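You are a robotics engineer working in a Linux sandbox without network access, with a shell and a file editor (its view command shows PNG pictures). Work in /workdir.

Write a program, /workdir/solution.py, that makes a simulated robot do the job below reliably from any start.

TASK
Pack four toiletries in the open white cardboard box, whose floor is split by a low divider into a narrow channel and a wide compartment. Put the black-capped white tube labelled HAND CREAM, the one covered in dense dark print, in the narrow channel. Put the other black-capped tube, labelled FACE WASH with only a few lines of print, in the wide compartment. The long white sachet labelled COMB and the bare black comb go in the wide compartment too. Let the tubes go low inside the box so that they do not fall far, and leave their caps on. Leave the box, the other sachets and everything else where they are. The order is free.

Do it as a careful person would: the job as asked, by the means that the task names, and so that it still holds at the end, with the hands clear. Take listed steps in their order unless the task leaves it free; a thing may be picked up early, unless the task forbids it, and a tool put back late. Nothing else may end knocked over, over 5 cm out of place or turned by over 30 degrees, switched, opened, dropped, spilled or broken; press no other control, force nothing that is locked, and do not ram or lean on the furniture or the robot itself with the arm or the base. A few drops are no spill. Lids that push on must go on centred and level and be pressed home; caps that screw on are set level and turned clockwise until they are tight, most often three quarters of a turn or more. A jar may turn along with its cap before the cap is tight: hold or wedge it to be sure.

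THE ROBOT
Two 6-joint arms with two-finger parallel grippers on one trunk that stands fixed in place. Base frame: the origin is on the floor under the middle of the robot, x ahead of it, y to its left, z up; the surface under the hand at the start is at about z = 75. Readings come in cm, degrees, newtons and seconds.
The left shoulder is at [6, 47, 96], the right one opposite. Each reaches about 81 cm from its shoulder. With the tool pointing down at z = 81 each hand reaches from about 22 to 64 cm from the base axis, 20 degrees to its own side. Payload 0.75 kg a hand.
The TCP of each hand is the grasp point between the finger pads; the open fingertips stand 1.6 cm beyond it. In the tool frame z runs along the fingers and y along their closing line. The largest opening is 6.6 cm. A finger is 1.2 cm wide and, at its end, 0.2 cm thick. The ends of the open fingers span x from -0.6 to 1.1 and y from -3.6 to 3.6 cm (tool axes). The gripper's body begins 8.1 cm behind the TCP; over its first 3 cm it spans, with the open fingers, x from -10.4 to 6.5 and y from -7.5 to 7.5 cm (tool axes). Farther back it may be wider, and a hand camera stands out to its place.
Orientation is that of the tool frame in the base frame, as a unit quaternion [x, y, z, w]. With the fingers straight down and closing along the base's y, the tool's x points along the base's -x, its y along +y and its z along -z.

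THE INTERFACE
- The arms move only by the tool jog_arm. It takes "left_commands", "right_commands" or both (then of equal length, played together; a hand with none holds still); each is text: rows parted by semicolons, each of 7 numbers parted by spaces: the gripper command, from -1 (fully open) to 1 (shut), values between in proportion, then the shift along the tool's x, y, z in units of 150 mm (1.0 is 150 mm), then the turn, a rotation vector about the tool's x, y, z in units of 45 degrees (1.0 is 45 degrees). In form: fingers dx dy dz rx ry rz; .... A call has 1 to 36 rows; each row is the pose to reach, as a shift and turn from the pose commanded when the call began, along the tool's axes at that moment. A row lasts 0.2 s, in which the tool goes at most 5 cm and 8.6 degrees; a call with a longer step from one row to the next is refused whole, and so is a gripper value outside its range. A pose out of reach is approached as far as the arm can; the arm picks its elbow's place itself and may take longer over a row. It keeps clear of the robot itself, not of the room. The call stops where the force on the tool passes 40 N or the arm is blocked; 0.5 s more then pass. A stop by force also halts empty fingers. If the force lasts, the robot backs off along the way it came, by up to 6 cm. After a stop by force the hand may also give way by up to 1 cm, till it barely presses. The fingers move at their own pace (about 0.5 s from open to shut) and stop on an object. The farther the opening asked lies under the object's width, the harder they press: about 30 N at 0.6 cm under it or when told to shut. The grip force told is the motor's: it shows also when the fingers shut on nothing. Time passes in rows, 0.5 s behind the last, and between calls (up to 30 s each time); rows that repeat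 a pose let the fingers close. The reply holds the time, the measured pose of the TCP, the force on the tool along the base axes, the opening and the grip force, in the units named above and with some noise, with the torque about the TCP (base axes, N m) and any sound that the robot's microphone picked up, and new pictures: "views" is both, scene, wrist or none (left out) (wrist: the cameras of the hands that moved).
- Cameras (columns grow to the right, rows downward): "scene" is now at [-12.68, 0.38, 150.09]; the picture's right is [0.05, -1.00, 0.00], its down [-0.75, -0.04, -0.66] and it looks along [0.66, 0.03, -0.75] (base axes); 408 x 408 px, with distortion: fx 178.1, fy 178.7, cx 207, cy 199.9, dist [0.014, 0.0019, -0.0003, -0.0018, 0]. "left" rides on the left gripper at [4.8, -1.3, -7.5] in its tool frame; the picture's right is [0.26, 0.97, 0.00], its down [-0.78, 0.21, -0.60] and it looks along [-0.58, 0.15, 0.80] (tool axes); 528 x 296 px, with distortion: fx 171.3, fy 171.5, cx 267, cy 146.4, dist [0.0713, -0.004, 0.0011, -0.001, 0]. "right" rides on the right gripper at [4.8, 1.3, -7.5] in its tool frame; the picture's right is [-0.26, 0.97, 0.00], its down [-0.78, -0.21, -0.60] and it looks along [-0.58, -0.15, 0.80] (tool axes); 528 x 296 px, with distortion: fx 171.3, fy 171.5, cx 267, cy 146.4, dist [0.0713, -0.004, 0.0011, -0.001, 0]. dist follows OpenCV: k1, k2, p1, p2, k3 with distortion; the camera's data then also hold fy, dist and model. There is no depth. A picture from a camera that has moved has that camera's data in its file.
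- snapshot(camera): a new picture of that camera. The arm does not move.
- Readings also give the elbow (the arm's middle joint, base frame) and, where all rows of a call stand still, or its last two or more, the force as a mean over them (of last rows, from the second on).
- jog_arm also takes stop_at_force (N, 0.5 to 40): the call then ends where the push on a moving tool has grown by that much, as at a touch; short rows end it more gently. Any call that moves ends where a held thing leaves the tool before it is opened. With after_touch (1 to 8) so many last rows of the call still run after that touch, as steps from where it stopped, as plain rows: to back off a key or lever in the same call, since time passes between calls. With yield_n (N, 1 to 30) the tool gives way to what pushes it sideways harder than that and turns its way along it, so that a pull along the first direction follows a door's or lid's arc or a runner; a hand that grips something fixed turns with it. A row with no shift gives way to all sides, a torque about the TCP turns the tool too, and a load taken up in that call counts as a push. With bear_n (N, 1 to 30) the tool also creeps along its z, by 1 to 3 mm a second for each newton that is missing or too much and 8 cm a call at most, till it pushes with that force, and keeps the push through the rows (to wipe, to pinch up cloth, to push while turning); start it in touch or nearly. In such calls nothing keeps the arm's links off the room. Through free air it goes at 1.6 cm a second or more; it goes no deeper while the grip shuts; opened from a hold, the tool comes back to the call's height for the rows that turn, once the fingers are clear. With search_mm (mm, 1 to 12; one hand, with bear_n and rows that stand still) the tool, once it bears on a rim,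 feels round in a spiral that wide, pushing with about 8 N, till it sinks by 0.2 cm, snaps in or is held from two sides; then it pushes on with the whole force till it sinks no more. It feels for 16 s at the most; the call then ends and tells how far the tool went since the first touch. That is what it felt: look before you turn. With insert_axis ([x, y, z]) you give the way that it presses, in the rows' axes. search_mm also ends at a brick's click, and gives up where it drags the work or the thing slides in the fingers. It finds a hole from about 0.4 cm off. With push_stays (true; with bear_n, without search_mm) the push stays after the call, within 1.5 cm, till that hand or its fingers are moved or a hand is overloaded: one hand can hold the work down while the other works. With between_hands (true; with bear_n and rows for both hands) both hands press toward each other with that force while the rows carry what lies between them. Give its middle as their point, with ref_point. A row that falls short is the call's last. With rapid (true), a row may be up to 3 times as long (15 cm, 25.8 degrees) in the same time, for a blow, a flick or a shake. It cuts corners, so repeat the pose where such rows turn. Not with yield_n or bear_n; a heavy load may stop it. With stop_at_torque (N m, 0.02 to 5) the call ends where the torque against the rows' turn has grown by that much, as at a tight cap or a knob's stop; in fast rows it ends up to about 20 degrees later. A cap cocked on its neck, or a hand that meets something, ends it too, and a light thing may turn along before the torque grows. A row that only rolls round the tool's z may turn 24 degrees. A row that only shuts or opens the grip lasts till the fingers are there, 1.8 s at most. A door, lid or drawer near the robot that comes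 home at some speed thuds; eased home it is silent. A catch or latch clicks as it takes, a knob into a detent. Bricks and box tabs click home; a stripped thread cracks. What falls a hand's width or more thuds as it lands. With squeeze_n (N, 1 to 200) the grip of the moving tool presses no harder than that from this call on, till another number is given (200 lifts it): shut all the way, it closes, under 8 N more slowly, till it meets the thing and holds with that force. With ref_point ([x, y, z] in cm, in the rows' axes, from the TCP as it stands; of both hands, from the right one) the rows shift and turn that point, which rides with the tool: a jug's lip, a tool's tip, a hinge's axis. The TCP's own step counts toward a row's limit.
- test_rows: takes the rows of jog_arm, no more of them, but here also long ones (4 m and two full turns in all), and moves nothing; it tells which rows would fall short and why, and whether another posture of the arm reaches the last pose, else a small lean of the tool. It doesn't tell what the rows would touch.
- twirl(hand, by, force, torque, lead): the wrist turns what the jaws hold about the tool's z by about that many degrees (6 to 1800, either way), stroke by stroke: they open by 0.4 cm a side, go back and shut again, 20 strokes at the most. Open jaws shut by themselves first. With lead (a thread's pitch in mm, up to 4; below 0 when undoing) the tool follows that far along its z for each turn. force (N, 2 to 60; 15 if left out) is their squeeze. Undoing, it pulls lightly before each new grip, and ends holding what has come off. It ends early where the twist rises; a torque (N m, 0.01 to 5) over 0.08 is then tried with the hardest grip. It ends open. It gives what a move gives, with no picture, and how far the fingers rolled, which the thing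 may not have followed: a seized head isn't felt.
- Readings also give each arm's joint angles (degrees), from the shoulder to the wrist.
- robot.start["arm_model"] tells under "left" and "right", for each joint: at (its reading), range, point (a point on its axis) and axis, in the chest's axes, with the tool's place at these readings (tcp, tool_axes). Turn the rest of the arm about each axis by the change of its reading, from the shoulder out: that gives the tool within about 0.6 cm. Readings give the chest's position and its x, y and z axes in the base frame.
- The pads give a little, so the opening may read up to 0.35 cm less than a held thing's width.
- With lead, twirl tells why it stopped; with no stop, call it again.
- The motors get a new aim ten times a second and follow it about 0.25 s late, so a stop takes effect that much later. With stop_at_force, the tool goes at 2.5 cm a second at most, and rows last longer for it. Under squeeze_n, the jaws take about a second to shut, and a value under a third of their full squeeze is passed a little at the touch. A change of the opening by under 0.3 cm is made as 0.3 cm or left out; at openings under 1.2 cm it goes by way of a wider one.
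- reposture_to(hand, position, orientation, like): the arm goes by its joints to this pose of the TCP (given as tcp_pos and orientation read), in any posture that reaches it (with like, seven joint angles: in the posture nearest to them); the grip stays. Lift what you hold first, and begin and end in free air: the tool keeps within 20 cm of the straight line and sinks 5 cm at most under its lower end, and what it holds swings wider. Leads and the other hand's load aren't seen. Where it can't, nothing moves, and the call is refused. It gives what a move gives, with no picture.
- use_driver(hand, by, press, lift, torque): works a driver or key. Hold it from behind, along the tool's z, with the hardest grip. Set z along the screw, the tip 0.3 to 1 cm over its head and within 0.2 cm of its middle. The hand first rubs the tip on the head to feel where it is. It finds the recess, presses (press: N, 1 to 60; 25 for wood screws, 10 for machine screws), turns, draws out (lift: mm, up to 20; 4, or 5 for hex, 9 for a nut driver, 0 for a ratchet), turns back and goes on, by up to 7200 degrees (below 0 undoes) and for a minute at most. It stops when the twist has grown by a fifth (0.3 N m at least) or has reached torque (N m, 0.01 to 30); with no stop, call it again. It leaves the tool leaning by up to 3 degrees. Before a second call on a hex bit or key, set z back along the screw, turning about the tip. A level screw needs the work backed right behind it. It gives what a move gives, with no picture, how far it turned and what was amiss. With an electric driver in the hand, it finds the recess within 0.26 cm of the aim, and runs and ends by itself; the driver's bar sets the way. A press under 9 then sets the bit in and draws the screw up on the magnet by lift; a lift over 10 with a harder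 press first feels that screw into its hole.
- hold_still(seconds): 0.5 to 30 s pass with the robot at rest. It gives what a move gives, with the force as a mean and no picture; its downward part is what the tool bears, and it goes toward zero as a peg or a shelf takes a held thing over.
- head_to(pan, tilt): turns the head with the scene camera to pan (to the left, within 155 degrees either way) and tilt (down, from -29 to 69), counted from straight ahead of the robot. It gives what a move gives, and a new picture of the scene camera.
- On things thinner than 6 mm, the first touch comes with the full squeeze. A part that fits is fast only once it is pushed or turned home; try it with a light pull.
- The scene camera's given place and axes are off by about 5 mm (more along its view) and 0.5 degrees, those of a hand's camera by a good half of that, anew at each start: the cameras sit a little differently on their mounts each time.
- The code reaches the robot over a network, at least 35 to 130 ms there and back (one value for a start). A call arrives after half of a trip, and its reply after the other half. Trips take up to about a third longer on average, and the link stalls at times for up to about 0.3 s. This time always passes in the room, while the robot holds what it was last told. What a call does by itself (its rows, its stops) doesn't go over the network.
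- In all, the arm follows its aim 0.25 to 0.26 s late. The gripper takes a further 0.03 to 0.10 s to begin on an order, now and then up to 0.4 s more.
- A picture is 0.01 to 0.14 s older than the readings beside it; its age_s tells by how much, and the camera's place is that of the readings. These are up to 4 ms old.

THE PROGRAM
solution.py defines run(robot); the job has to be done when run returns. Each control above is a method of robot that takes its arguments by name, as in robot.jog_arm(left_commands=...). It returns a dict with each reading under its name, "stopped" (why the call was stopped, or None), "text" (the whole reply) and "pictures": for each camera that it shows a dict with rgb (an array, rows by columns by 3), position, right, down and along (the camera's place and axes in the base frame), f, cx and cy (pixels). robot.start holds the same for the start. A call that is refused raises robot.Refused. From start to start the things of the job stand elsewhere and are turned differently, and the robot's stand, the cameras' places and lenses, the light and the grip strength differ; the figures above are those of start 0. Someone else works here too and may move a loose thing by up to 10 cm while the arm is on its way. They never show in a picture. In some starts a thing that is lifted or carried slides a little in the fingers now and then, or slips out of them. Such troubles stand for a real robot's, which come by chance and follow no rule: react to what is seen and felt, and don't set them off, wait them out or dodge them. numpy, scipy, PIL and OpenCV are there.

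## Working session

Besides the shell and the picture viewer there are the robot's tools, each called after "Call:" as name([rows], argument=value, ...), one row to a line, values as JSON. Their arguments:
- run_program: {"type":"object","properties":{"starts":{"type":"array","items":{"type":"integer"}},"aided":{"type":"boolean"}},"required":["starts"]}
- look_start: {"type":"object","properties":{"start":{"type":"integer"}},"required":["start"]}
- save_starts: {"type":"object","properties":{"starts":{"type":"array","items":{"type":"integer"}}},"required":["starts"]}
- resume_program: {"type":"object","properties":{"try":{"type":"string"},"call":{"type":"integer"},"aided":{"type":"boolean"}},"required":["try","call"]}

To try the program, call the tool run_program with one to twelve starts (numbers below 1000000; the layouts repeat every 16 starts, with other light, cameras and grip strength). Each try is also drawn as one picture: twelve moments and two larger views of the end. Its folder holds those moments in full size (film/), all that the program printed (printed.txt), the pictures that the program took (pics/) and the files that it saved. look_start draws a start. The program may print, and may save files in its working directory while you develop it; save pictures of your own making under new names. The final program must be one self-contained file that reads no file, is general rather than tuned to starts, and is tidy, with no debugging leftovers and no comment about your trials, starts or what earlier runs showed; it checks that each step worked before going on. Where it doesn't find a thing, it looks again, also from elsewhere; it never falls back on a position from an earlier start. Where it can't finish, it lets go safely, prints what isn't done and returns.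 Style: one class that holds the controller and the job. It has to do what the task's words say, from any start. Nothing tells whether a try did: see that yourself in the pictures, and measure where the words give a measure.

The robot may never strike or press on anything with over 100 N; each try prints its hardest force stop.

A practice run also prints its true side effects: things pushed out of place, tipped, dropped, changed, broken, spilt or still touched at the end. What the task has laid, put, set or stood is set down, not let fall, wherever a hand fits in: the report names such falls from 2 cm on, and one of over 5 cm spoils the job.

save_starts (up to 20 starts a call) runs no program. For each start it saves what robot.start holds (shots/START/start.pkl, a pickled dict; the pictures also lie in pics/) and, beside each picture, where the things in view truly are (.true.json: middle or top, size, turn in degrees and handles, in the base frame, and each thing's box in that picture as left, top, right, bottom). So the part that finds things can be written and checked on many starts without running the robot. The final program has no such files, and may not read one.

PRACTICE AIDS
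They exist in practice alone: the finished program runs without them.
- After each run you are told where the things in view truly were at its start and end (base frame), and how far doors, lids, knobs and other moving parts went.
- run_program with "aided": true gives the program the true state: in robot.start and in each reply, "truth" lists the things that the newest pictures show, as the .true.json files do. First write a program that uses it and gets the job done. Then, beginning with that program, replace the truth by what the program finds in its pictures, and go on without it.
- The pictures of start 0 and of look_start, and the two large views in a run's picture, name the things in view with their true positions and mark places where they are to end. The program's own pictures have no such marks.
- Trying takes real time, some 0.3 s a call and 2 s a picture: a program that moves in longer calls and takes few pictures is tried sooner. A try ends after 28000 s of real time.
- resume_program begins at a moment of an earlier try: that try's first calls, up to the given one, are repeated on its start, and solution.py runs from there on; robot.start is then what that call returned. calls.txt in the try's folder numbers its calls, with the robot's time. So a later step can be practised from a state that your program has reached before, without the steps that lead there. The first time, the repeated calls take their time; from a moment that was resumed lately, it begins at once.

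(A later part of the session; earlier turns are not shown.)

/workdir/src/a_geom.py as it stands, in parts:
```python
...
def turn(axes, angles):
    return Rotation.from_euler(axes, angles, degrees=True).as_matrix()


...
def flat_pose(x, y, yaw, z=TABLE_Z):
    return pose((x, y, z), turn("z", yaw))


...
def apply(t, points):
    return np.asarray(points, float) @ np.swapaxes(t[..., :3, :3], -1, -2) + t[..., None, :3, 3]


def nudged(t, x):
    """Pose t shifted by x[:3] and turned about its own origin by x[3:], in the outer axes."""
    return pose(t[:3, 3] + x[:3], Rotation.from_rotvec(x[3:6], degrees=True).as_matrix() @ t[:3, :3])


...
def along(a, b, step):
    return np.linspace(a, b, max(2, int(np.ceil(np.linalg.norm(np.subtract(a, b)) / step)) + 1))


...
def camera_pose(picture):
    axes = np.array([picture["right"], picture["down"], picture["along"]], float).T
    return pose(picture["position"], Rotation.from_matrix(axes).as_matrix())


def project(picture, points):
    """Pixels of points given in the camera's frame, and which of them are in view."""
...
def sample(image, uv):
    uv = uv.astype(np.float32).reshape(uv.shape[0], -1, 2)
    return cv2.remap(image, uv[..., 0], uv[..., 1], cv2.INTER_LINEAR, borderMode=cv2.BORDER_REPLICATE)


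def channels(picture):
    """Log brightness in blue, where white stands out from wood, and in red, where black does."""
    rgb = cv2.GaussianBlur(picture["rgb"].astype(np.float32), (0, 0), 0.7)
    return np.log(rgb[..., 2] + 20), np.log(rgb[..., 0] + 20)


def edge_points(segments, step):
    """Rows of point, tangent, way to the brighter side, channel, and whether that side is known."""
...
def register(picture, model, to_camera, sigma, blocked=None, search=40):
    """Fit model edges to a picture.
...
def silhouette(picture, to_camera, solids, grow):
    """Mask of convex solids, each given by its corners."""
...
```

Call:
run_program(starts=[17,18,19,21,22,24,26,27,28,29,30,31], aided=true)

```text
start 17: the program ran to its end; ended at 5 s after 2 calls; force stops 0; side effects: none; picture: runs/006_start17/film.png
truly, at the start (base frame, cm): hand cream tube middle [27.0, 25.0, 75.9], turned -90.0 degrees; narrow box compartment top [56.7, 19.9, 75.3], turned -93.0 degrees; face wash tube middle [37.0, 14.1, 75.9], turned -92.0 degrees; comb sachet middle [32.0, 3.0, 75.5], turned 0.0 degrees; comb middle [33.1, -12.7, 75.2], turned 73.0 degrees; tube cap middle [21.8, 25.0, 76.3], turned -90.0 degrees; tube cap middle [42.2, 13.9, 76.3], turned -92.0 degrees; white box middle [56.2, 10.0, 82.5], turned -93.0 degrees
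truly, at the end (base frame, cm): hand cream tube middle [27.0, 25.0, 75.9], turned -90.0 degrees; narrow box compartment top [56.7, 19.9, 75.3], turned -93.0 degrees; face wash tube middle [37.0, 14.1, 75.9], turned -92.0 degrees; comb sachet middle [32.0, 3.0, 75.5], turned 0.0 degrees; comb middle [33.1, -12.7, 75.2], turned 73.0 degrees; tube cap middle [21.8, 25.0, 76.3], turned -90.0 degrees

start 18: the program ran to its end; ended at 4 s after 2 calls; force stops 0; side effects: none; picture: runs/006_start18/film.png
truly, at the start (base frame, cm): hand cream tube middle [32.0, 25.0, 75.9], turned -90.0 degrees; face wash tube middle [42.0, 14.1, 75.9], turned -92.0 degrees; comb sachet middle [37.0, 3.0, 75.5], turned 0.0 degrees; comb middle [49.1, -19.7, 75.2], turned 71.0 degrees; tube cap middle [26.8, 25.0, 76.3], turned -90.0 degrees; tube cap middle [47.2, 13.9, 76.3], turned -92.0 degrees; white box middle [61.3, 10.0, 82.5], turned -93.0 degrees
truly, at the end (base frame, cm): hand cream tube middle [32.0, 25.0, 75.9], turned -90.0 degrees; face wash tube middle [42.0, 14.1, 75.9], turned -92.0 degrees; comb sachet middle [37.0, 3.0, 75.5], turned 0.0 degrees; comb middle [49.1, -19.7, 75.2], turned 71.0 degrees; tube cap middle [26.8, 25.0, 76.3], turned -90.0 degrees

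start 19: the program ran to its end; ended at 4 s after 2 calls; force stops 0; side effects: none; picture: runs/006_start19/film.png
truly, at the start (base frame, cm): hand cream tube middle [32.0, 15.0, 75.9], turned -90.0 degrees; face wash tube middle [42.0, 4.1, 75.9], turned -92.0 degrees; comb sachet middle [37.0, -7.0, 75.5], turned 0.0 degrees; comb middle [44.4, -28.0, 75.2], turned -113.0 degrees; tube cap middle [26.8, 15.0, 76.3], turned -90.0 degrees; tube cap middle [47.2, 3.9, 76.3], turned -92.0 degrees
truly, at the end (base frame, cm): hand cream tube middle [32.0, 15.0, 75.9], turned -90.0 degrees; face wash tube middle [42.0, 4.1, 75.9], turned -92.0 degrees; comb sachet middle [37.0, -7.0, 75.5], turned 0.0 degrees; comb middle [44.4, -28.0, 75.2], turned -113.0 degrees; tube cap middle [26.8, 15.0, 76.3], turned -90.0 degrees

start 21: the program ran to its end; ended at 5 s after 2 calls; force stops 0; side effects: none; picture: runs/006_start21/film.png
truly, at the start (base frame, cm): hand cream tube middle [32.0, 20.0, 75.9], turned -90.0 degrees; face wash tube middle [42.0, 9.1, 75.9], turned -92.0 degrees; comb sachet middle [37.0, -2.0, 75.5], turned 0.0 degrees; comb middle [38.7, -24.7, 75.2], turned -54.0 degrees; tube cap middle [26.8, 20.0, 76.3], turned -90.0 degrees; tube cap middle [47.2, 8.9, 76.3], turned -92.0 degrees; white box middle [61.3, 5.0, 82.5], turned -93.0 degrees
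truly, at the end (base frame, cm): hand cream tube middle [32.0, 20.0, 75.9], turned -90.0 degrees; face wash tube middle [42.0, 9.1, 75.9], turned -92.0 degrees; comb sachet middle [37.0, -2.0, 75.5], turned 0.0 degrees; comb middle [38.7, -24.7, 75.2], turned -54.0 degrees; tube cap middle [26.8, 20.0, 76.3], turned -90.0 degrees

start 22: the program ran to its end; ended at 5 s after 2 calls; force stops 0; side effects: none; picture: runs/006_start22/film.png
truly, at the start (base frame, cm): hand cream tube middle [27.0, 10.0, 75.9], turned -90.0 degrees; face wash tube middle [37.0, -0.9, 75.9], turned -92.0 degrees; comb sachet middle [32.0, -12.0, 75.5], turned 0.0 degrees; comb middle [41.4, -27.5, 75.2], turned 108.0 degrees; tube cap middle [21.8, 10.0, 76.3], turned -90.0 degrees; tube cap middle [42.2, -1.1, 76.3], turned -92.0 degrees; white box middle [56.2, -5.0, 82.5], turned -93.0 degrees
truly, at the end (base frame, cm): hand cream tube middle [27.0, 10.0, 75.9], turned -90.0 degrees; face wash tube middle [37.0, -0.9, 75.9], turned -92.0 degrees; comb sachet middle [32.0, -12.0, 75.5], turned 0.0 degrees; comb middle [41.4, -27.5, 75.2], turned 108.0 degrees

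start 24: the program ran to its end; ended at 5 s after 2 calls; force stops 0; side effects: none; picture: runs/006_start24/film.png
truly, at the start (base frame, cm): hand cream tube middle [27.0, 25.0, 75.9], turned -90.0 degrees; narrow box compartment top [56.7, 19.9, 75.3], turned -93.0 degrees; face wash tube middle [37.0, 14.1, 75.9], turned -92.0 degrees; comb sachet middle [32.0, 3.0, 75.5], turned 0.0 degrees; comb middle [43.9, -14.4, 75.2], turned -109.0 degrees; tube cap middle [21.8, 25.0, 76.3], turned -90.0 degrees; tube cap middle [42.2, 13.9, 76.3], turned -92.0 degrees; white box middle [56.3, 10.0, 82.5], turned -93.0 degrees
truly, at the end (base frame, cm): hand cream tube middle [27.0, 25.0, 75.9], turned -90.0 degrees; narrow box compartment top [56.7, 19.9, 75.3], turned -93.0 degrees; face wash tube middle [37.0, 14.1, 75.9], turned -92.0 degrees; comb sachet middle [32.0, 3.0, 75.5], turned 0.0 degrees; comb middle [43.9, -14.4, 75.2], turned -109.0 degrees; tube cap middle [21.8, 25.0, 76.3], turned -90.0 degrees

start 26: the program ran to its end; ended at 4 s after 2 calls; force stops 0; side effects: none; picture: runs/006_start26/film.png
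truly, at the start (base frame, cm): hand cream tube middle [27.0, 15.0, 75.9], turned -90.0 degrees; face wash tube middle [37.0, 4.1, 75.9], turned -92.0 degrees; comb sachet middle [32.0, -7.0, 75.5], turned 0.0 degrees; comb middle [31.1, -26.8, 75.2], turned -40.0 degrees; tube cap middle [21.8, 15.0, 76.3], turned -90.0 degrees; tube cap middle [42.2, 3.9, 76.3], turned -92.0 degrees; white box middle [56.2, 0.0, 82.5], turned -93.0 degrees
truly, at the end (base frame, cm): hand cream tube middle [27.0, 15.0, 75.9], turned -90.0 degrees; face wash tube middle [37.0, 4.1, 75.9], turned -92.0 degrees; comb sachet middle [32.0, -7.0, 75.5], turned 0.0 degrees; comb middle [31.1, -26.8, 75.2], turned -40.0 degrees; tube cap middle [21.8, 15.0, 76.3], turned -90.0 degrees

start 27: the program ran to its end; ended at 5 s after 2 calls; force stops 0; side effects: none; picture: runs/006_start27/film.png
truly, at the start (base frame, cm): hand cream tube middle [27.0, 25.0, 75.9], turned -90.0 degrees; narrow box compartment top [56.7, 19.9, 75.3], turned -93.0 degrees; face wash tube middle [37.0, 14.1, 75.9], turned -92.0 degrees; comb sachet middle [32.0, 3.0, 75.5], turned 0.0 degrees; comb middle [38.7, -4.0, 75.2], turned 7.0 degrees; tube cap middle [21.8, 25.0, 76.3], turned -90.0 degrees; tube cap middle [42.2, 13.9, 76.3], turned -92.0 degrees; white box middle [56.3, 10.0, 82.5], turned -93.0 degrees
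truly, at the end (base frame, cm): hand cream tube middle [27.0, 25.0, 75.9], turned -90.0 degrees; narrow box compartment top [56.7, 19.9, 75.3], turned -93.0 degrees; face wash tube middle [37.0, 14.1, 75.9], turned -92.0 degrees; comb sachet middle [32.0, 3.0, 75.5], turned 0.0 degrees; comb middle [38.7, -4.0, 75.2], turned 7.0 degrees; tube cap middle [21.8, 25.0, 76.3], turned -90.0 degrees; tube cap middle [42.2, 13.9, 76.3], turned -92.0 degrees

start 28: the program ran to its end; ended at 5 s after 2 calls; force stops 0; side effects: none; picture: runs/006_start28/film.png
truly, at the start (base frame, cm): hand cream tube middle [37.0, 30.0, 75.9], turned -90.0 degrees; face wash tube middle [47.0, 19.1, 75.9], turned -92.0 degrees; comb sachet middle [42.0, 8.0, 75.5], turned 0.0 degrees; comb middle [45.3, -14.4, 75.2], turned 170.0 degrees; tube cap middle [31.8, 30.0, 76.3], turned -90.0 degrees
truly, at the end (base frame, cm): hand cream tube middle [37.0, 30.0, 75.9], turned -90.0 degrees; face wash tube middle [47.0, 19.1, 75.9], turned -92.0 degrees; comb sachet middle [42.0, 8.0, 75.5], turned 0.0 degrees; comb middle [45.3, -14.4, 75.2], turned 170.0 degrees; tube cap middle [31.8, 30.0, 76.3], turned -90.0 degrees

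start 29: the program ran to its end; ended at 5 s after 2 calls; force stops 0; side effects: none; picture: runs/006_start29/film.png
truly, at the start (base frame, cm): hand cream tube middle [27.0, 25.0, 75.9], turned -90.0 degrees; narrow box compartment top [56.7, 19.9, 75.3], turned -93.0 degrees; face wash tube middle [37.0, 14.1, 75.9], turned -92.0 degrees; comb sachet middle [32.0, 3.0, 75.5], turned 0.0 degrees; comb middle [42.1, -20.3, 75.2], turned 121.0 degrees; tube cap middle [42.2, 13.9, 76.3], turned -92.0 degrees; tube cap middle [21.8, 25.0, 76.3], turned -90.0 degrees; white box middle [56.3, 10.0, 82.5], turned -93.0 degrees
truly, at the end (base frame, cm): hand cream tube middle [27.0, 25.0, 75.9], turned -90.0 degrees; narrow box compartment top [56.7, 19.9, 75.3], turned -93.0 degrees; face wash tube middle [37.0, 14.1, 75.9], turned -92.0 degrees; comb sachet middle [32.0, 3.0, 75.5], turned 0.0 degrees; comb middle [42.1, -20.3, 75.2], turned 121.0 degrees; tube cap middle [21.8, 25.0, 76.3], turned -90.0 degrees; tube cap middle [42.2, 13.9, 76.3], turned -92.0 degrees

start 30: the program ran to its end; ended at 3 s after 2 calls; force stops 0; side effects: none; picture: runs/006_start30/film.png
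truly, at the start (base frame, cm): hand cream tube middle [32.0, 30.0, 75.9], turned -90.0 degrees; narrow box compartment top [61.7, 24.9, 75.3], turned -93.0 degrees; face wash tube middle [42.0, 19.1, 75.9], turned -92.0 degrees; comb sachet middle [37.0, 8.0, 75.5], turned 0.0 degrees; comb middle [47.2, -14.2, 75.2], turned -12.0 degrees; tube cap middle [26.8, 30.0, 76.3], turned -90.0 degrees; tube cap middle [47.2, 18.9, 76.3], turned -92.0 degrees; white box middle [61.2, 15.0, 82.5], turned -93.0 degrees
truly, at the end (base frame, cm): hand cream tube middle [32.0, 30.0, 75.9], turned -90.0 degrees; face wash tube middle [42.0, 19.1, 75.9], turned -92.0 degrees; comb sachet middle [37.0, 8.0, 75.5], turned 0.0 degrees; comb middle [47.2, -14.2, 75.2], turned -12.0 degrees; tube cap middle [26.8, 30.0, 76.3], turned -90.0 degrees; tube cap middle [47.2, 18.9, 76.3], turned -92.0 degrees

start 31: the program ran to its end; ended at 4 s after 2 calls; force stops 0; side effects: none; picture: runs/006_start31/film.png
truly, at the start (base frame, cm): hand cream tube middle [27.0, 25.0, 75.9], turned -90.0 degrees; narrow box compartment top [56.7, 19.9, 75.3], turned -93.0 degrees; face wash tube middle [37.0, 14.1, 75.9], turned -92.0 degrees; wide box compartment top [56.1, 6.8, 75.3], turned -93.0 degrees; comb sachet middle [32.0, 3.0, 75.5], turned 0.0 degrees; comb middle [32.0, -18.1, 75.2], turned 133.0 degrees; tube cap middle [21.8, 25.0, 76.3], turned -90.0 degrees; tube cap middle [42.2, 13.9, 76.3], turned -92.0 degrees; white box middle [56.3, 10.0, 82.5], turned -93.0 degrees
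truly, at the end (base frame, cm): hand cream tube middle [27.0, 25.0, 75.9], turned -90.0 degrees; narrow box compartment top [56.7, 19.9, 75.3], turned -93.0 degrees; face wash tube middle [37.0, 14.1, 75.9], turned -92.0 degrees; wide box compartment top [56.1, 6.8, 75.3], turned -93.0 degrees; comb sachet middle [32.0, 3.0, 75.5], turned 0.0 degrees; comb middle [32.0, -18.1, 75.2], turned 133.0 degrees; tube cap middle [21.8, 25.0, 76.3], turned -90.0 degrees; tube cap middle [42.2, 13.9, 76.3], turned -92.0 degrees
```

```bash
cd /workdir && cat > dev/s1.py <<'E'
import sys,glob,pickle; sys.path.insert(0,'src')
import numpy as np, cv2, a_geom as G
ims=[];ims2=[]
for f in sorted(glob.glob('runs/005_*/log.pkl')+glob.glob('runs/006_*/log.pkl')):
    r=pickle.load(open(f,'rb'))[2][-1]; p=r['pictures']['scene']
    x,y=np.meshgrid(np.arange(70,16,-.3),np.arange(50,-55,-.3),indexing='ij')
    uv,ok=G.project(p,G.apply(G.inv(G.camera_pose(p)),np.stack([x,y,0*x+75.5],-1).reshape(-1,3)))
    im=G.sample(p['rgb'].astype(np.float32),uv.reshape(x.shape+(2,)))
    L=np.log(im+10)
    w=L[...,0]-L[...,2]; g=L[...,1]-L[...,2]
    ims.append(np.hstack([im[...,::-1]]).astype(np.uint8))
    ims2.append(cv2.applyColorMap(np.clip((g+.2)*220,0,255).astype(np.uint8),cv2.COLORMAP_TURBO))
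print(r.keys(),p.keys())
cv2.imwrite('pics/m.png',np.vstack([np.hstack(I[i:i+4]) for I in (ims,ims2) for i in range(0,16,4)]))
E
python3 dev/s1.py
```

```text
dict_keys(['stopped', 'text', 'time_s', 'left_tcp_pos', 'left_orientation', 'left_force', 'left_ft_torque', 'left_finger_gap', 'left_grasp_force', 'left_joint angles', 'left_elbow', 'right_tcp_pos', 'right_orientation', 'right_force', 'right_ft_torque', 'right_finger_gap', 'right_grasp_force', 'right_joint angles', 'right_elbow', 'chest position', 'chest axes', 'head pan, tilt', 'truth', 'pictures', 'arm_model', "left joints allow a turn about the tool's z of", "right joints allow a turn about the tool's z of", 'cmd']) dict_keys(['position', 'right', 'down', 'along', 'f', 'cx', 'cy', 'fy', 'dist', 'model', 'age_s', 'rgb'])
```

View /workdir/pics/m.png

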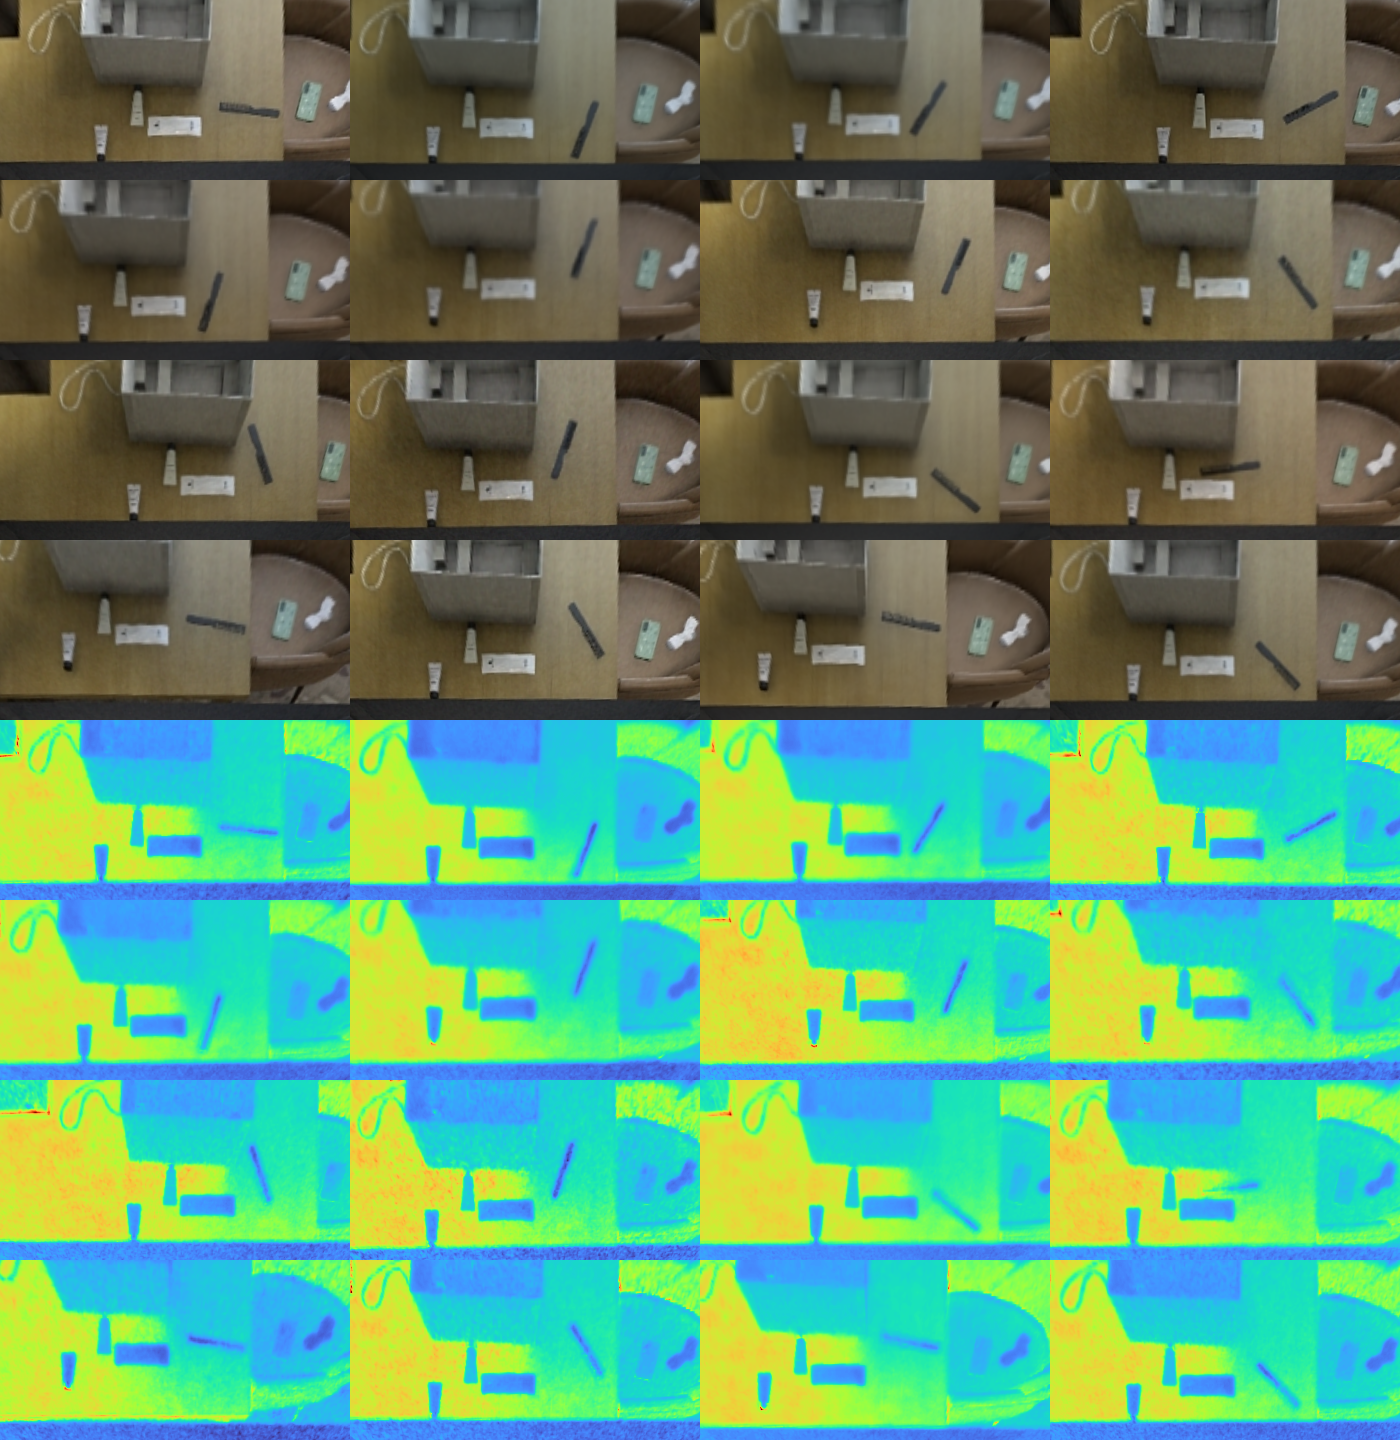

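```bash
cd /workdir && cat > src/b_things.py <<'E'


# ---------------------------------------------------------------- the things

def sections(rows):
    rows = np.array(rows, float)
    x = along(rows[0, 0], rows[-1, 0], 0.35)
    return np.stack([np.interp(x, rows[:, 0], column) for column in rows.T], 1)


# Oval cross-sections of each thing as it lies: x, middle y and z, half width, half thickness, blackness.
SHAPES = {
    "tube": sections([(-6.1, 0, 1.31, 1.2, 1.2, 1), (-4.3, 0, 1.2, 1.2, 1.2, 1), (-4.2, 0, 1.19, 1.2, 1.17, 0),
                      (0, 0, 0.9, 1.54, 0.9, 0), (3, 0, 0.69, 1.78, 0.5, 0), (5.05, 0, 0.55, 1.95, 0.08, 0)]),
    "sachet": sections([(-8, 0, 0.45, 2.8, 0.05, 0), (-6, 0, 0.45, 2.72, 0.42, 0),
                        (6, 0, 0.45, 2.72, 0.42, 0), (8, 0, 0.45, 2.8, 0.05, 0)]),
    "comb": sections([(-9.1, 0.2, 0.2, 1.0, 0.2, 1), (-8.4, 0.15, 0.2, 1.1, 0.2, 1), (-4.4, 0.15, 0.2, 1.1, 0.2, 1),
                      (-1.3, 0.4, 0.2, 0.85, 0.2, 1), (0, 0, 0.2, 1.25, 0.2, 1), (9.1, 0, 0.2, 1.25, 0.2, 1)]),
}
SHOULDER_X = -4.25
KIND = {"hand cream": "tube", "face wash": "tube", "sachet": "sachet", "comb": "comb"}


def section_at(kind, x):
    return np.stack([np.interp(x, SHAPES[kind][:, 0], column) for column in SHAPES[kind].T], -1)


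def surface(rows, angles):
    """Points round cross-sections, the angles counted from +y toward +z."""
    x, y, z, a, b = (rows[..., k, None] for k in range(5))
    angles = np.radians(angles)
    return np.stack(np.broadcast_arrays(x, y + a * np.cos(angles), z + b * np.sin(angles)), -1).reshape(-1, 3)


HULLS = {kind: surface(section_at(kind, np.linspace(rows[0, 0], rows[-1, 0], 7)), np.arange(0, 360, 60))
         for kind, rows in SHAPES.items()}


def outline(kind, eye):
    """Edge points of a thing as seen from a point of its own frame."""
    rows = SHAPES[kind]
    x, y, z, a, b, black = rows.T
    black = np.rint(black)
    curves = []
    for side in (-1, 1):
        normal = side * np.c_[0 * x, eye[2] - z, y - eye[1]]
        normal /= np.linalg.norm(normal, axis=1)[:, None]
        reach = normal[:, 1:] * np.c_[a, b]
        points = np.c_[x, np.c_[y, z] + reach * np.c_[a, b] / np.linalg.norm(reach, axis=1)[:, None]]
        curves.append((points, normal * (2 * black - 1)[:, None], black))
    facing = np.degrees(np.arctan2(eye[2] - z[0], eye[1] - y[0]))
    ends = [(rows[0], -1, eye[0] < x[0]), (rows[-1], 1, eye[0] > x[-1])]
    if kind == "tube":
        ends.append((np.r_[section_at(kind, SHOULDER_X)[:5], 0], -1, False))
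    for row, way, open_end in ends:
        count = int(2 * row[3] / 0.25)
        if row[4] > 0.5:
            points = surface(row, facing + 180 * open_end + np.linspace(-60, 60, count))
        else:
            points = row[:3] + np.outer(np.linspace(-0.85, 0.85, count), (0, row[3], 0))
        curves.append((points, np.tile((way * (2 * row[5] - 1), 0, 0), (count, 1)), np.full(count, row[5])))
    out = []
    for points, bright, channel in curves:
        tangent = np.gradient(points, axis=0)
        out.append(np.c_[points, tangent / np.linalg.norm(tangent, axis=1)[:, None], bright, channel, 1 + 0 * channel])
    return np.vstack(out)


def thing_mask(picture, to_camera, kind):
    return silhouette(picture, to_camera, [HULLS[kind]], 5)


def box_mask(picture, to_camera):
    corners = np.array(list(itertools.product(*zip(np.r_[-BOX_OUT, 0], np.r_[BOX_OUT, RIM]))))
    return silhouette(picture, to_camera, [corners], 0)


def search(picture, camera, edges, low, high, yaws, blocked=None, cell=0.3):
    """Try an outline at every place of a level patch and at every turn.

    camera is the camera's pose in the patch's frame, whose z = 0 is what the thing stands on.
    Returns the separate best matches as (score, x, y, yaw), the best first.
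    """
    pad = int(np.linalg.norm(edges[:, :2], axis=1).max() / cell) + 2
    xs, ys = (np.arange(a - pad * cell, b + pad * cell, cell) for a, b in zip(low, high))
    grid = np.stack(np.meshgrid(xs, ys, [0.0], indexing="ij"), -1)[:, :, 0]
    planes = channels(picture)
    blocked = np.zeros(planes[0].shape, np.float32) if blocked is None else blocked
    kinds, group = np.unique(np.rint(edges[:, 6:10]), axis=0, return_inverse=True)
    layers = []
    for k, kind in enumerate(kinds):
        uv, seen = project(picture, apply(inv(camera), grid + (0, 0, edges[group == k, 2].mean())))
        seen = (seen & (sample(blocked, uv) < 0.5)).astype(np.float32)
        slopes = np.gradient(cv2.GaussianBlur(sample(planes[int(kind[3])], uv), (0, 0), 0.8), cell)
        layers.append((slopes, cv2.erode(seen, np.ones((3, 3)))))
    size = len(xs) - 2 * pad, len(ys) - 2 * pad
    best, best_yaw = np.full(size, -1, np.float32), np.zeros(size)
    for yaw in yaws:
        rotation = turn("z", yaw)
        cells = np.rint(edges[:, :3] @ rotation[:2].T / cell).astype(int) + pad
        total, count = np.zeros((2, 2, *size), np.float32)
        for k, ((dx, dy), seen) in enumerate(layers):
            way = (rotation @ kinds[k, :3]).astype(np.float32)
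            across = np.abs(dx * way[1] - dy * way[0])
            fit = np.tanh((dx * way[0] + dy * way[1] - 0.5 * across) / 0.12) * seen
            for (i, j), side in zip(cells[group == k], edges[group == k, 1] > 0):
                total[int(side)] += fit[i:i + size[0], j:j + size[1]]
                count[int(side)] += seen[i:i + size[0], j:j + size[1]]
        halves = total / np.maximum(count, 0.35 * len(edges))
        score = (halves.min(0) + halves.mean(0)) / 2
        best_yaw[score > best] = yaw
        best = np.maximum(best, score)
    peaks = np.argwhere(best == ndimage.maximum_filter(best, int(5 / cell)))
    return sorted(((float(best[i, j]), xs[i + pad], ys[j + pad], best_yaw[i, j]) for i, j in peaks), reverse=True)[:6]


def print_share(picture, to_camera):
    """How much of a tube's upper face is dark print."""
    rows = section_at("tube", np.linspace(-3.2, 4.2, 90))
    uv, seen = project(picture, apply(to_camera, surface(rows, np.linspace(55, 125, 20))))
    face = sample(channels(picture)[1], uv.reshape(90, 20, 2))
    ink = cv2.morphologyEx(face, cv2.MORPH_CLOSE, np.ones((25, 1))) - face
    return float(ink.ravel()[seen].mean()) if seen.any() else 0.0
E
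cat > dev/lib.py <<'E'
import glob,types,sys
def load(upto='z'):
    m=types.ModuleType('S')
    src=''.join(open(f).read() for f in sorted(glob.glob('/workdir/src/*.py')) if f.split('/')[-1][0]<=upto)
    open('/tmp/all.py','w').write(src)
    exec(compile(src,'/tmp/all.py','exec'),m.__dict__); return m
E
cat > dev/s2.py <<'E'
import sys,glob,pickle,time; sys.path.insert(0,'dev')
import numpy as np, cv2, lib
G=lib.load('b'); np.set_printoptions(precision=2,suppress=True,linewidth=200)
for f in sorted(glob.glob('runs/005_*/log.pkl')+glob.glob('runs/006_*/log.pkl')):
    r=pickle.load(open(f,'rb'))[2][-1]; p=r['pictures']['scene']; T={t['name']:t for t in r['truth']}
    C=G.inv(G.flat_pose(0,0,0))@G.camera_pose(p)
    t0=time.time()
    E=G.BOX_EDGES[G.BOX_EDGES[:,2]==G.RIM][::2]
    b=G.search(p,C,E,(42,-25),(80,35),np.arange(-45,46,3.))
    print(f,'box',np.array(b[0]),round(b[1][0],2),np.array(T['face wash tube']['centre'][:2])+[19.25,-4.1],'%.1f'%(time.time()-t0))
    B=G.flat_pose(*b[0][1:]); bl=G.box_mask(p,G.inv(G.camera_pose(p))@B)
    for k,n in (('tube',2),('sachet',1),('comb',1)):
        t0=time.time()
        E=G.outline(k,np.array([0,0,100.]))[::2]
        m=G.search(p,C,E,(20,-45),(b[0][1]+10,50),np.arange(0,360 if k!='sachet' else 180,5.),bl)
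        print('    ',k,*[np.array(v) for v in m[:n]],'next',np.array(m[n]),'%.1f'%(time.time()-t0), (T['comb']['yaw']+90)%360 if k=='comb' else '')
E
python3 dev/s2.py
```

```text
runs/005_start0/log.pkl box [ 0.32 56.4   4.4  -3.  ] 0.08 [56.25  5.  ] 0.1
     tube [  0.91  37.7    9.   180.  ] [ 0.76 27.5  19.8   0.  ] next [  0.57  39.8  -42.9  160.  ] 0.2 
     sachet [ 0.98 32.3  -2.1  90.  ] next [  0.59  42.5  -43.2  170.  ] 0.1 
     comb [  0.95  37.4  -24.9   85.  ] next [  0.66  59.6  -44.7  260.  ] 0.2 83.0
runs/005_start4/log.pkl box [ 0.29 56.1   9.5  -3.  ] 0.13 [56.25 10.  ] 0.1
     tube [  0.88  37.4   14.4  180.  ] [ 0.76 26.6  25.2   0.  ] next [  0.5  39.2 -38.7 165. ] 0.2 
     sachet [ 0.98 31.7   3.3  90.  ] next [  0.59  41.6  -39.   170.  ] 0.1 
     comb [  0.97  31.4  -20.4  160.  ] next [  0.69  59.3  -39.6   80.  ] 0.2 159.0
runs/005_start7/log.pkl box [ 0.19 56.7   4.7  -3.  ] 0.08 [56.25  5.  ] 0.1
     tube [  0.89  38.3    9.6  180.  ] [ 0.75 27.5  20.1   0.  ] next [  0.52  40.4  -42.3  160.  ] 0.2 
     sachet [ 0.98 32.9  -1.8  90.  ] next [ 0.64 32.6  -5.4  90.  ] 0.1 
     comb [  0.95  38.   -18.6  150.  ] next [  0.6  60.5 -44.4 255. ] 0.2 149.0
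runs/005_start9/log.pkl box [ 0.34 55.8   0.5  -3.  ] 0.16 [56.25  0.  ] 0.1
     tube [  0.89  37.4    5.4  180.  ] [ 0.77 26.6  15.9   0.  ] next [  0.54  38.6  -45.   160.  ] 0.2 
     sachet [ 0.98 31.7  -5.7  90.  ] next [ 0.59 31.7  -9.6  90.  ] 0.1 
     comb [  0.96  38.3  -28.5  300.  ] next [ 0.58 65.6  46.5  35.  ] 0.2 119.0
runs/006_start17/log.pkl box [ 0.19 56.7   9.2  -3.  ] 0.04 [56.25 10.  ] 0.1
     tube [  0.85  38.    13.8  180.  ] [ 0.73 27.5  24.9   0.  ] next [  0.51  39.8  -39.6  160.  ] 0.2 
     sachet [ 0.99 32.3   2.7  90.  ] next [ 0.58 32.3  -0.9  90.  ] 0.1 
     comb [  0.95  33.8  -13.2  165.  ] next [  0.6  60.8 -40.5  80. ] 0.2 163.0
runs/006_start18/log.pkl box [ 0.15 61.8   9.2  -3.  ] 0.05 [61.25 10.  ] 0.1
     tube [  0.84  42.8   14.4  180.  ] [ 0.83 32.   24.6   0.  ] next [  0.51  43.7  -39.6  165.  ] 0.2 
     sachet [ 0.97 37.4   2.7  90.  ] next [ 0.55 38.3   7.8  80.  ] 0.1 
     comb [  0.93  49.7  -20.1  160.  ] next [  0.55  64.4  -40.8   80.  ] 0.2 161.0
runs/006_start19/log.pkl box [ 0.26 60.9   0.5  -3.  ] 0.11 [61.25  0.  ] 0.1
     tube [  0.9  42.5   5.4 180. ] [ 0.8 31.4 15.6  0. ] next [  0.53  42.8  -44.7  160.  ] 0.2 
     sachet [ 0.98 36.8  -5.7  90.  ] next [  0.62  45.5  -45.   170.  ] 0.1 
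     comb [  0.95  44.3  -26.7  340.  ] next [  0.54  70.7   48.3  215.  ] 0.2 337.0
runs/006_start21/log.pkl box [ 0.11 62.4   5.   -3.  ] 0.01 [61.25  5.  ] 0.1
     tube [  0.85  43.7   10.2  180.  ] [ 0.83 32.3  20.7   0.  ] next [  0.52  44.   -42.6  160.  ] 0.2 
     sachet [ 0.99 37.7  -1.5  90.  ] next [ 0.55 37.7  -5.1  90.  ] 0.1 
     comb [  0.96  39.5  -24.3   35.  ] next [  0.58  64.1  -44.7   75.  ] 0.2 36.0
runs/006_start22/log.pkl box [ 0.22 57.   -5.8  -3.  ] 0.11 [56.25 -5.  ] 0.1
     tube [  0.85  38.3   -0.9  180.  ] [ 0.81 27.2   9.9   0.  ] next [  0.43  31.7  -12.   270.  ] 0.2 
     sachet [  0.99  32.6  -12.    90.  ] next [  0.57  32.6  -15.9   90.  ] 0.1 
     comb [  0.97  42.2  -27.9  200.  ] next [  0.53  66.8   43.5  215.  ] 0.2 198.0
runs/006_start24/log.pkl box [ 0.28 55.5  10.1  -3.  ] 0.09 [56.25 10.  ] 0.1
     tube [  0.9  36.5  14.7 180. ] [ 0.77 25.4  25.5   0.  ] next [  0.5  38.9 -38.7 165. ] 0.2 
     sachet [ 0.99 31.1   3.3  90.  ] next [ 0.58 31.1  -0.3  90.  ] 0.1 
     comb [  0.97  43.4  -14.1  340.  ] next [  0.68  59.3  -39.3   80.  ] 0.2 341.0
runs/006_start26/log.pkl box [ 0.23 56.4  -0.4  -3.  ] 0.13 [56.25  0.  ] 0.1
     tube [  0.86  37.7    4.5  180.  ] [ 0.77 27.2  15.3   0.  ] next [  0.42  32.9  -10.5  240.  ] 0.2 
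     sachet [ 0.98 32.   -6.9  90.  ] next [  0.58  32.3  -10.5   90.  ] 0.1 
     comb [  0.95  30.8  -26.7  230.  ] next [  0.58  66.2   46.8  220.  ] 0.2 50.0
runs/006_start27/log.pkl box [ 0.3 55.5  9.5 -3. ] 0.03 [56.25 10.  ] 0.1
     tube [  0.88  37.1   14.1  180.  ] [ 0.74 26.6  25.2   0.  ] next [  0.51  38.6  -39.   160.  ] 0.2 
     sachet [ 0.98 31.1   3.   90.  ] next [  0.59  41.   -39.3  170.  ] 0.1 
     comb [  0.91  37.4   -4.2  280.  ] next [  0.62  58.7  -39.9   80.  ] 0.2 97.0
runs/006_start28/log.pkl box [ 0.23 65.7  13.7  -3.  ] 0.1 [66.25 15.  ] 0.1
     tube [  0.9  47.6  18.3 175. ] [ 0.8 36.5 29.4  0. ] next [  0.62  46.1  -44.4  295.  ] 0.2 
     sachet [ 0.96 41.6   7.8  90.  ] next [  0.59  48.8  -35.7  170.  ] 0.1 
     comb [  0.93  45.2  -14.7   80.  ] next [ 0.63 22.7  45.6  90.  ] 0.2 260.0
runs/006_start29/log.pkl box [ 0.31 57.3   9.2  -3.  ] 0.14 [56.25 10.  ] 0.1
     tube [  0.9  38.6  13.8 180. ] [ 0.76 27.8  24.6   0.  ] next [  0.5  40.4 -39.6 160. ] 0.2 
     sachet [ 0.96 32.9   3.   90.  ] next [  0.59  42.5  -39.6  170.  ] 0.1 
     comb [  0.97  43.1  -20.7  210.  ] next [  0.69  60.5  -40.2   80.  ] 0.2 211.0
runs/006_start30/log.pkl box [ 0.28 59.7  14.9  -3.  ] 0.09 [61.25 15.  ] 0.1
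     tube [  0.91  41.3   20.1  180.  ] [ 0.83 30.5  30.3   0.  ] next [  0.63  41.   -43.2  295.  ] 0.2 
     sachet [ 0.98 35.6   8.7  90.  ] next [  0.58  44.   -34.8  165.  ] 0.1 
     comb [  0.91  45.2  -13.2  260.  ] next [  0.58  61.7  -33.9   80.  ] 0.2 78.0
runs/006_start31/log.pkl box [ 0.33 56.7   9.5  -3.  ] 0.15 [56.25 10.  ] 0.1
     tube [  0.9  38.   13.8 175. ] [ 0.75 27.5  24.9   0.  ] next [  0.47  39.8  -39.   165.  ] 0.2 
     sachet [ 0.98 32.6   3.   90.  ] next [  0.63  42.2  -39.3  170.  ] 0.1 
     comb [  0.94  32.9  -18.3   45.  ] next [  0.7  59.9 -39.9  80. ] 0.2 223.0
```

```bash
cd /workdir && python3 - <<'E'
s=open('src/b_things.py').read()
s=s.replace("kinds, group = np.unique(np.rint(edges[:, 6:10]), axis=0, return_inverse=True)","kinds, group = np.unique(np.rint(np.c_[edges[:, 6:10], edges[:, 2] / RIM]), axis=0, return_inverse=True)")
open('src/b_things.py','w').write(s)
E
cat > dev/s3.py <<'E'
import sys,glob,pickle,time; sys.path.insert(0,'dev')
import numpy as np, cv2, lib
G=lib.load('b'); np.set_printoptions(precision=2,suppress=True,linewidth=200)
X,Y=G.BOX_OUT; R=G.RIM
E=G.edge_points([((-X,-Y,0),(-X,Y,0),(1,0,0),0,1),((-X,-Y,R),(-X,Y,R),(1,0,0),0,1),((-X,-Y,R),(X,-Y,R),(0,1,0),0,1),((-X,Y,R),(X,Y,R),(0,-1,0),0,1),
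 ((X-.9,-Y,R),(X-.9,Y,R),(1,0,0),0,1),((-X+.9,-Y,R),(-X+.9,Y,R),(-1,0,0),0,1)],1.5)
for f in sorted(glob.glob('runs/005_*/log.pkl')+glob.glob('runs/006_*/log.pkl')):
    r=pickle.load(open(f,'rb'))[2][-1]; p=r['pictures']['scene']; T={t['name']:t for t in r['truth']}
    C=G.inv(G.flat_pose(0,0,0))@G.camera_pose(p)
    b=G.search(p,C,E,(42,-25),(80,35),np.arange(-45,46,3.))
    out=[]
    for c in b[:2]:
      for flip in (0,180):
        B=G.flat_pose(c[1],c[2],c[3]+flip)
        x,I,sup=G.register(p,G.box_model,lambda x:G.inv(G.camera_pose(p))@G.nudged(B,x),[.6,.6,.3,.5,.5,2],search=9)
        out.append(sup)
    print(f,'box',np.array(b[0]),round(b[1][0],2),np.array(T['face wash tube']['centre'][:2])+[19.25,-4.1],np.array(out))
E
python3 dev/s3.py
```

```text
runs/005_start0/log.pkl box [ 0.45 56.4   4.4  -3.  ] 0.29 [56.25  5.  ] [0.71 0.6  0.71 0.59]
runs/005_start4/log.pkl box [ 0.5 56.1  9.5 -3. ] 0.26 [56.25 10.  ] [0.7  0.61 0.34 0.32]
runs/005_start7/log.pkl box [ 0.32 57.    4.7  -3.  ] 0.21 [56.25  5.  ] [0.64 0.56 0.24 0.26]
runs/005_start9/log.pkl box [ 0.49 55.8   0.2  -3.  ] 0.31 [56.25  0.  ] [0.75 0.63 0.5  0.5 ]
runs/006_start17/log.pkl box [ 0.33 56.7  11.6  -3.  ] 0.28 [56.25 10.  ] [0.62 0.59 0.65 0.58]
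runs/006_start18/log.pkl box [ 0.34 61.8  11.6   0.  ] 0.28 [61.25 10.  ] [0.67 0.6  0.67 0.61]
runs/006_start19/log.pkl box [ 0.47 60.9   0.5  -3.  ] 0.28 [61.25  0.  ] [0.68 0.6  0.35 0.36]
runs/006_start21/log.pkl box [ 0.31 62.4   7.7  -3.  ] 0.2 [61.25  5.  ] [0.65 0.57 0.28 0.35]
runs/006_start22/log.pkl box [ 0.36 57.   -5.8  -3.  ] 0.33 [56.25 -5.  ] [0.66 0.56 0.42 0.43]
runs/006_start24/log.pkl box [ 0.47 55.5  10.1  -3.  ] 0.21 [56.25 10.  ] [0.8  0.67 0.37 0.4 ]
runs/006_start26/log.pkl box [ 0.38 56.4  -0.4  -3.  ] 0.22 [56.25  0.  ] [0.65 0.53 0.21 0.23]
runs/006_start27/log.pkl box [ 0.44 55.5   9.5  -3.  ] 0.21 [56.25 10.  ] [0.7  0.57 0.27 0.23]
runs/006_start28/log.pkl box [ 0.41 65.7  13.7  -3.  ] 0.2 [66.25 15.  ] [0.66 0.59 0.3  0.28]
runs/006_start29/log.pkl box [ 0.47 57.3   8.9  -3.  ] 0.24 [56.25 10.  ] [0.77 0.68 0.41 0.46]
runs/006_start30/log.pkl box [ 0.44 59.7  14.9  -3.  ] 0.25 [61.25 15.  ] [0.68 0.61 0.35 0.31]
runs/006_start31/log.pkl box [ 0.48 57.    9.5  -3.  ] 0.24 [56.25 10.  ] [0.7  0.59 0.31 0.32]
```

```bash
cd /workdir && sed -i 's/^for f in sorted/E=np.vstack([G.BOX_EDGES[G.BOX_EDGES[:,2]==R][::2],G.edge_points([((-X,-Y,0),(-X,Y,0),(1,0,0),0,1)],1.4)])\nfor f in sorted/; s/out.append(sup)/out+=[sup]+([B[0,3]+x[0],B[1,3]+x[1],c[3]+x[5]] if not out else [])/' dev/s3.py && python3 dev/s3.py
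```

```text
runs/005_start0/log.pkl box [ 0.35 56.4   4.4  -3.  ] 0.08 [56.25  5.  ] [ 0.71 56.5   4.74 -3.01  0.6   0.26  0.28]
runs/005_start4/log.pkl box [ 0.35 56.1   9.5  -3.  ] 0.13 [56.25 10.  ] [ 0.7  56.05 10.07 -2.75  0.61  0.34  0.32]
runs/005_start7/log.pkl box [ 0.26 57.    4.7  -3.  ] 0.06 [56.25  5.  ] [ 0.64 57.11  5.37 -2.71  0.56  0.24  0.23]
runs/005_start9/log.pkl box [ 0.37 55.8   0.5  -3.  ] 0.1 [56.25  0.  ] [ 0.74 55.86  0.83 -3.13  0.65  0.27  0.29]
runs/006_start17/log.pkl box [ 0.24 56.7   9.2  -3.  ] 0.06 [56.25 10.  ] [ 0.65 56.69  9.74 -2.67  0.57  0.25  0.26]
runs/006_start18/log.pkl box [ 0.22 61.8   9.2  -3.  ] 0.05 [61.25 10.  ] [ 0.67 61.86  9.8  -2.55  0.61  0.37  0.42]
runs/006_start19/log.pkl box [ 0.31 61.2   0.5  -3.  ] 0.09 [61.25  0.  ] [ 0.7  61.1   1.06 -2.7   0.6   0.39  0.43]
runs/006_start21/log.pkl box [ 0.19 62.4   5.   -3.  ] 0.06 [61.25  5.  ] [ 0.66 62.37  5.67 -2.66  0.59  0.39  0.39]
runs/006_start22/log.pkl box [ 0.29 57.   -5.8  -3.  ] 0.13 [56.25 -5.  ] [ 0.66 56.92 -5.31 -2.85  0.56  0.41  0.45]
runs/006_start24/log.pkl box [ 0.35 55.5  10.1  -3.  ] 0.15 [56.25 10.  ] [ 0.8  55.23 10.54 -2.05  0.67  0.41  0.43]
runs/006_start26/log.pkl box [ 0.3 56.4 -0.4 -3. ] 0.09 [56.25  0.  ] [ 0.65 56.29  0.1  -2.67  0.53  0.21  0.22]
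runs/006_start27/log.pkl box [ 0.36 55.5   9.5  -3.  ] 0.06 [56.25 10.  ] [ 0.7  55.49  9.95 -2.69  0.57  0.34  0.38]
runs/006_start28/log.pkl box [ 0.28 65.7  14.   -3.  ] 0.05 [66.25 15.  ] [ 0.66 66.01 14.46 -2.85  0.59  0.28  0.28]
runs/006_start29/log.pkl box [ 0.36 57.3   8.9  -3.  ] 0.11 [56.25 10.  ] [ 0.77 57.34  9.47 -2.72  0.68  0.4   0.48]
runs/006_start30/log.pkl box [ 0.31 60.   14.9  -3.  ] 0.08 [61.25 15.  ] [ 0.66 60.02 15.54 -2.62  0.58  0.67  0.62]
runs/006_start31/log.pkl box [ 0.38 57.    9.5  -3.  ] 0.07 [56.25 10.  ] [ 0.7  56.76  9.94 -2.61  0.59  0.22  0.19]
```

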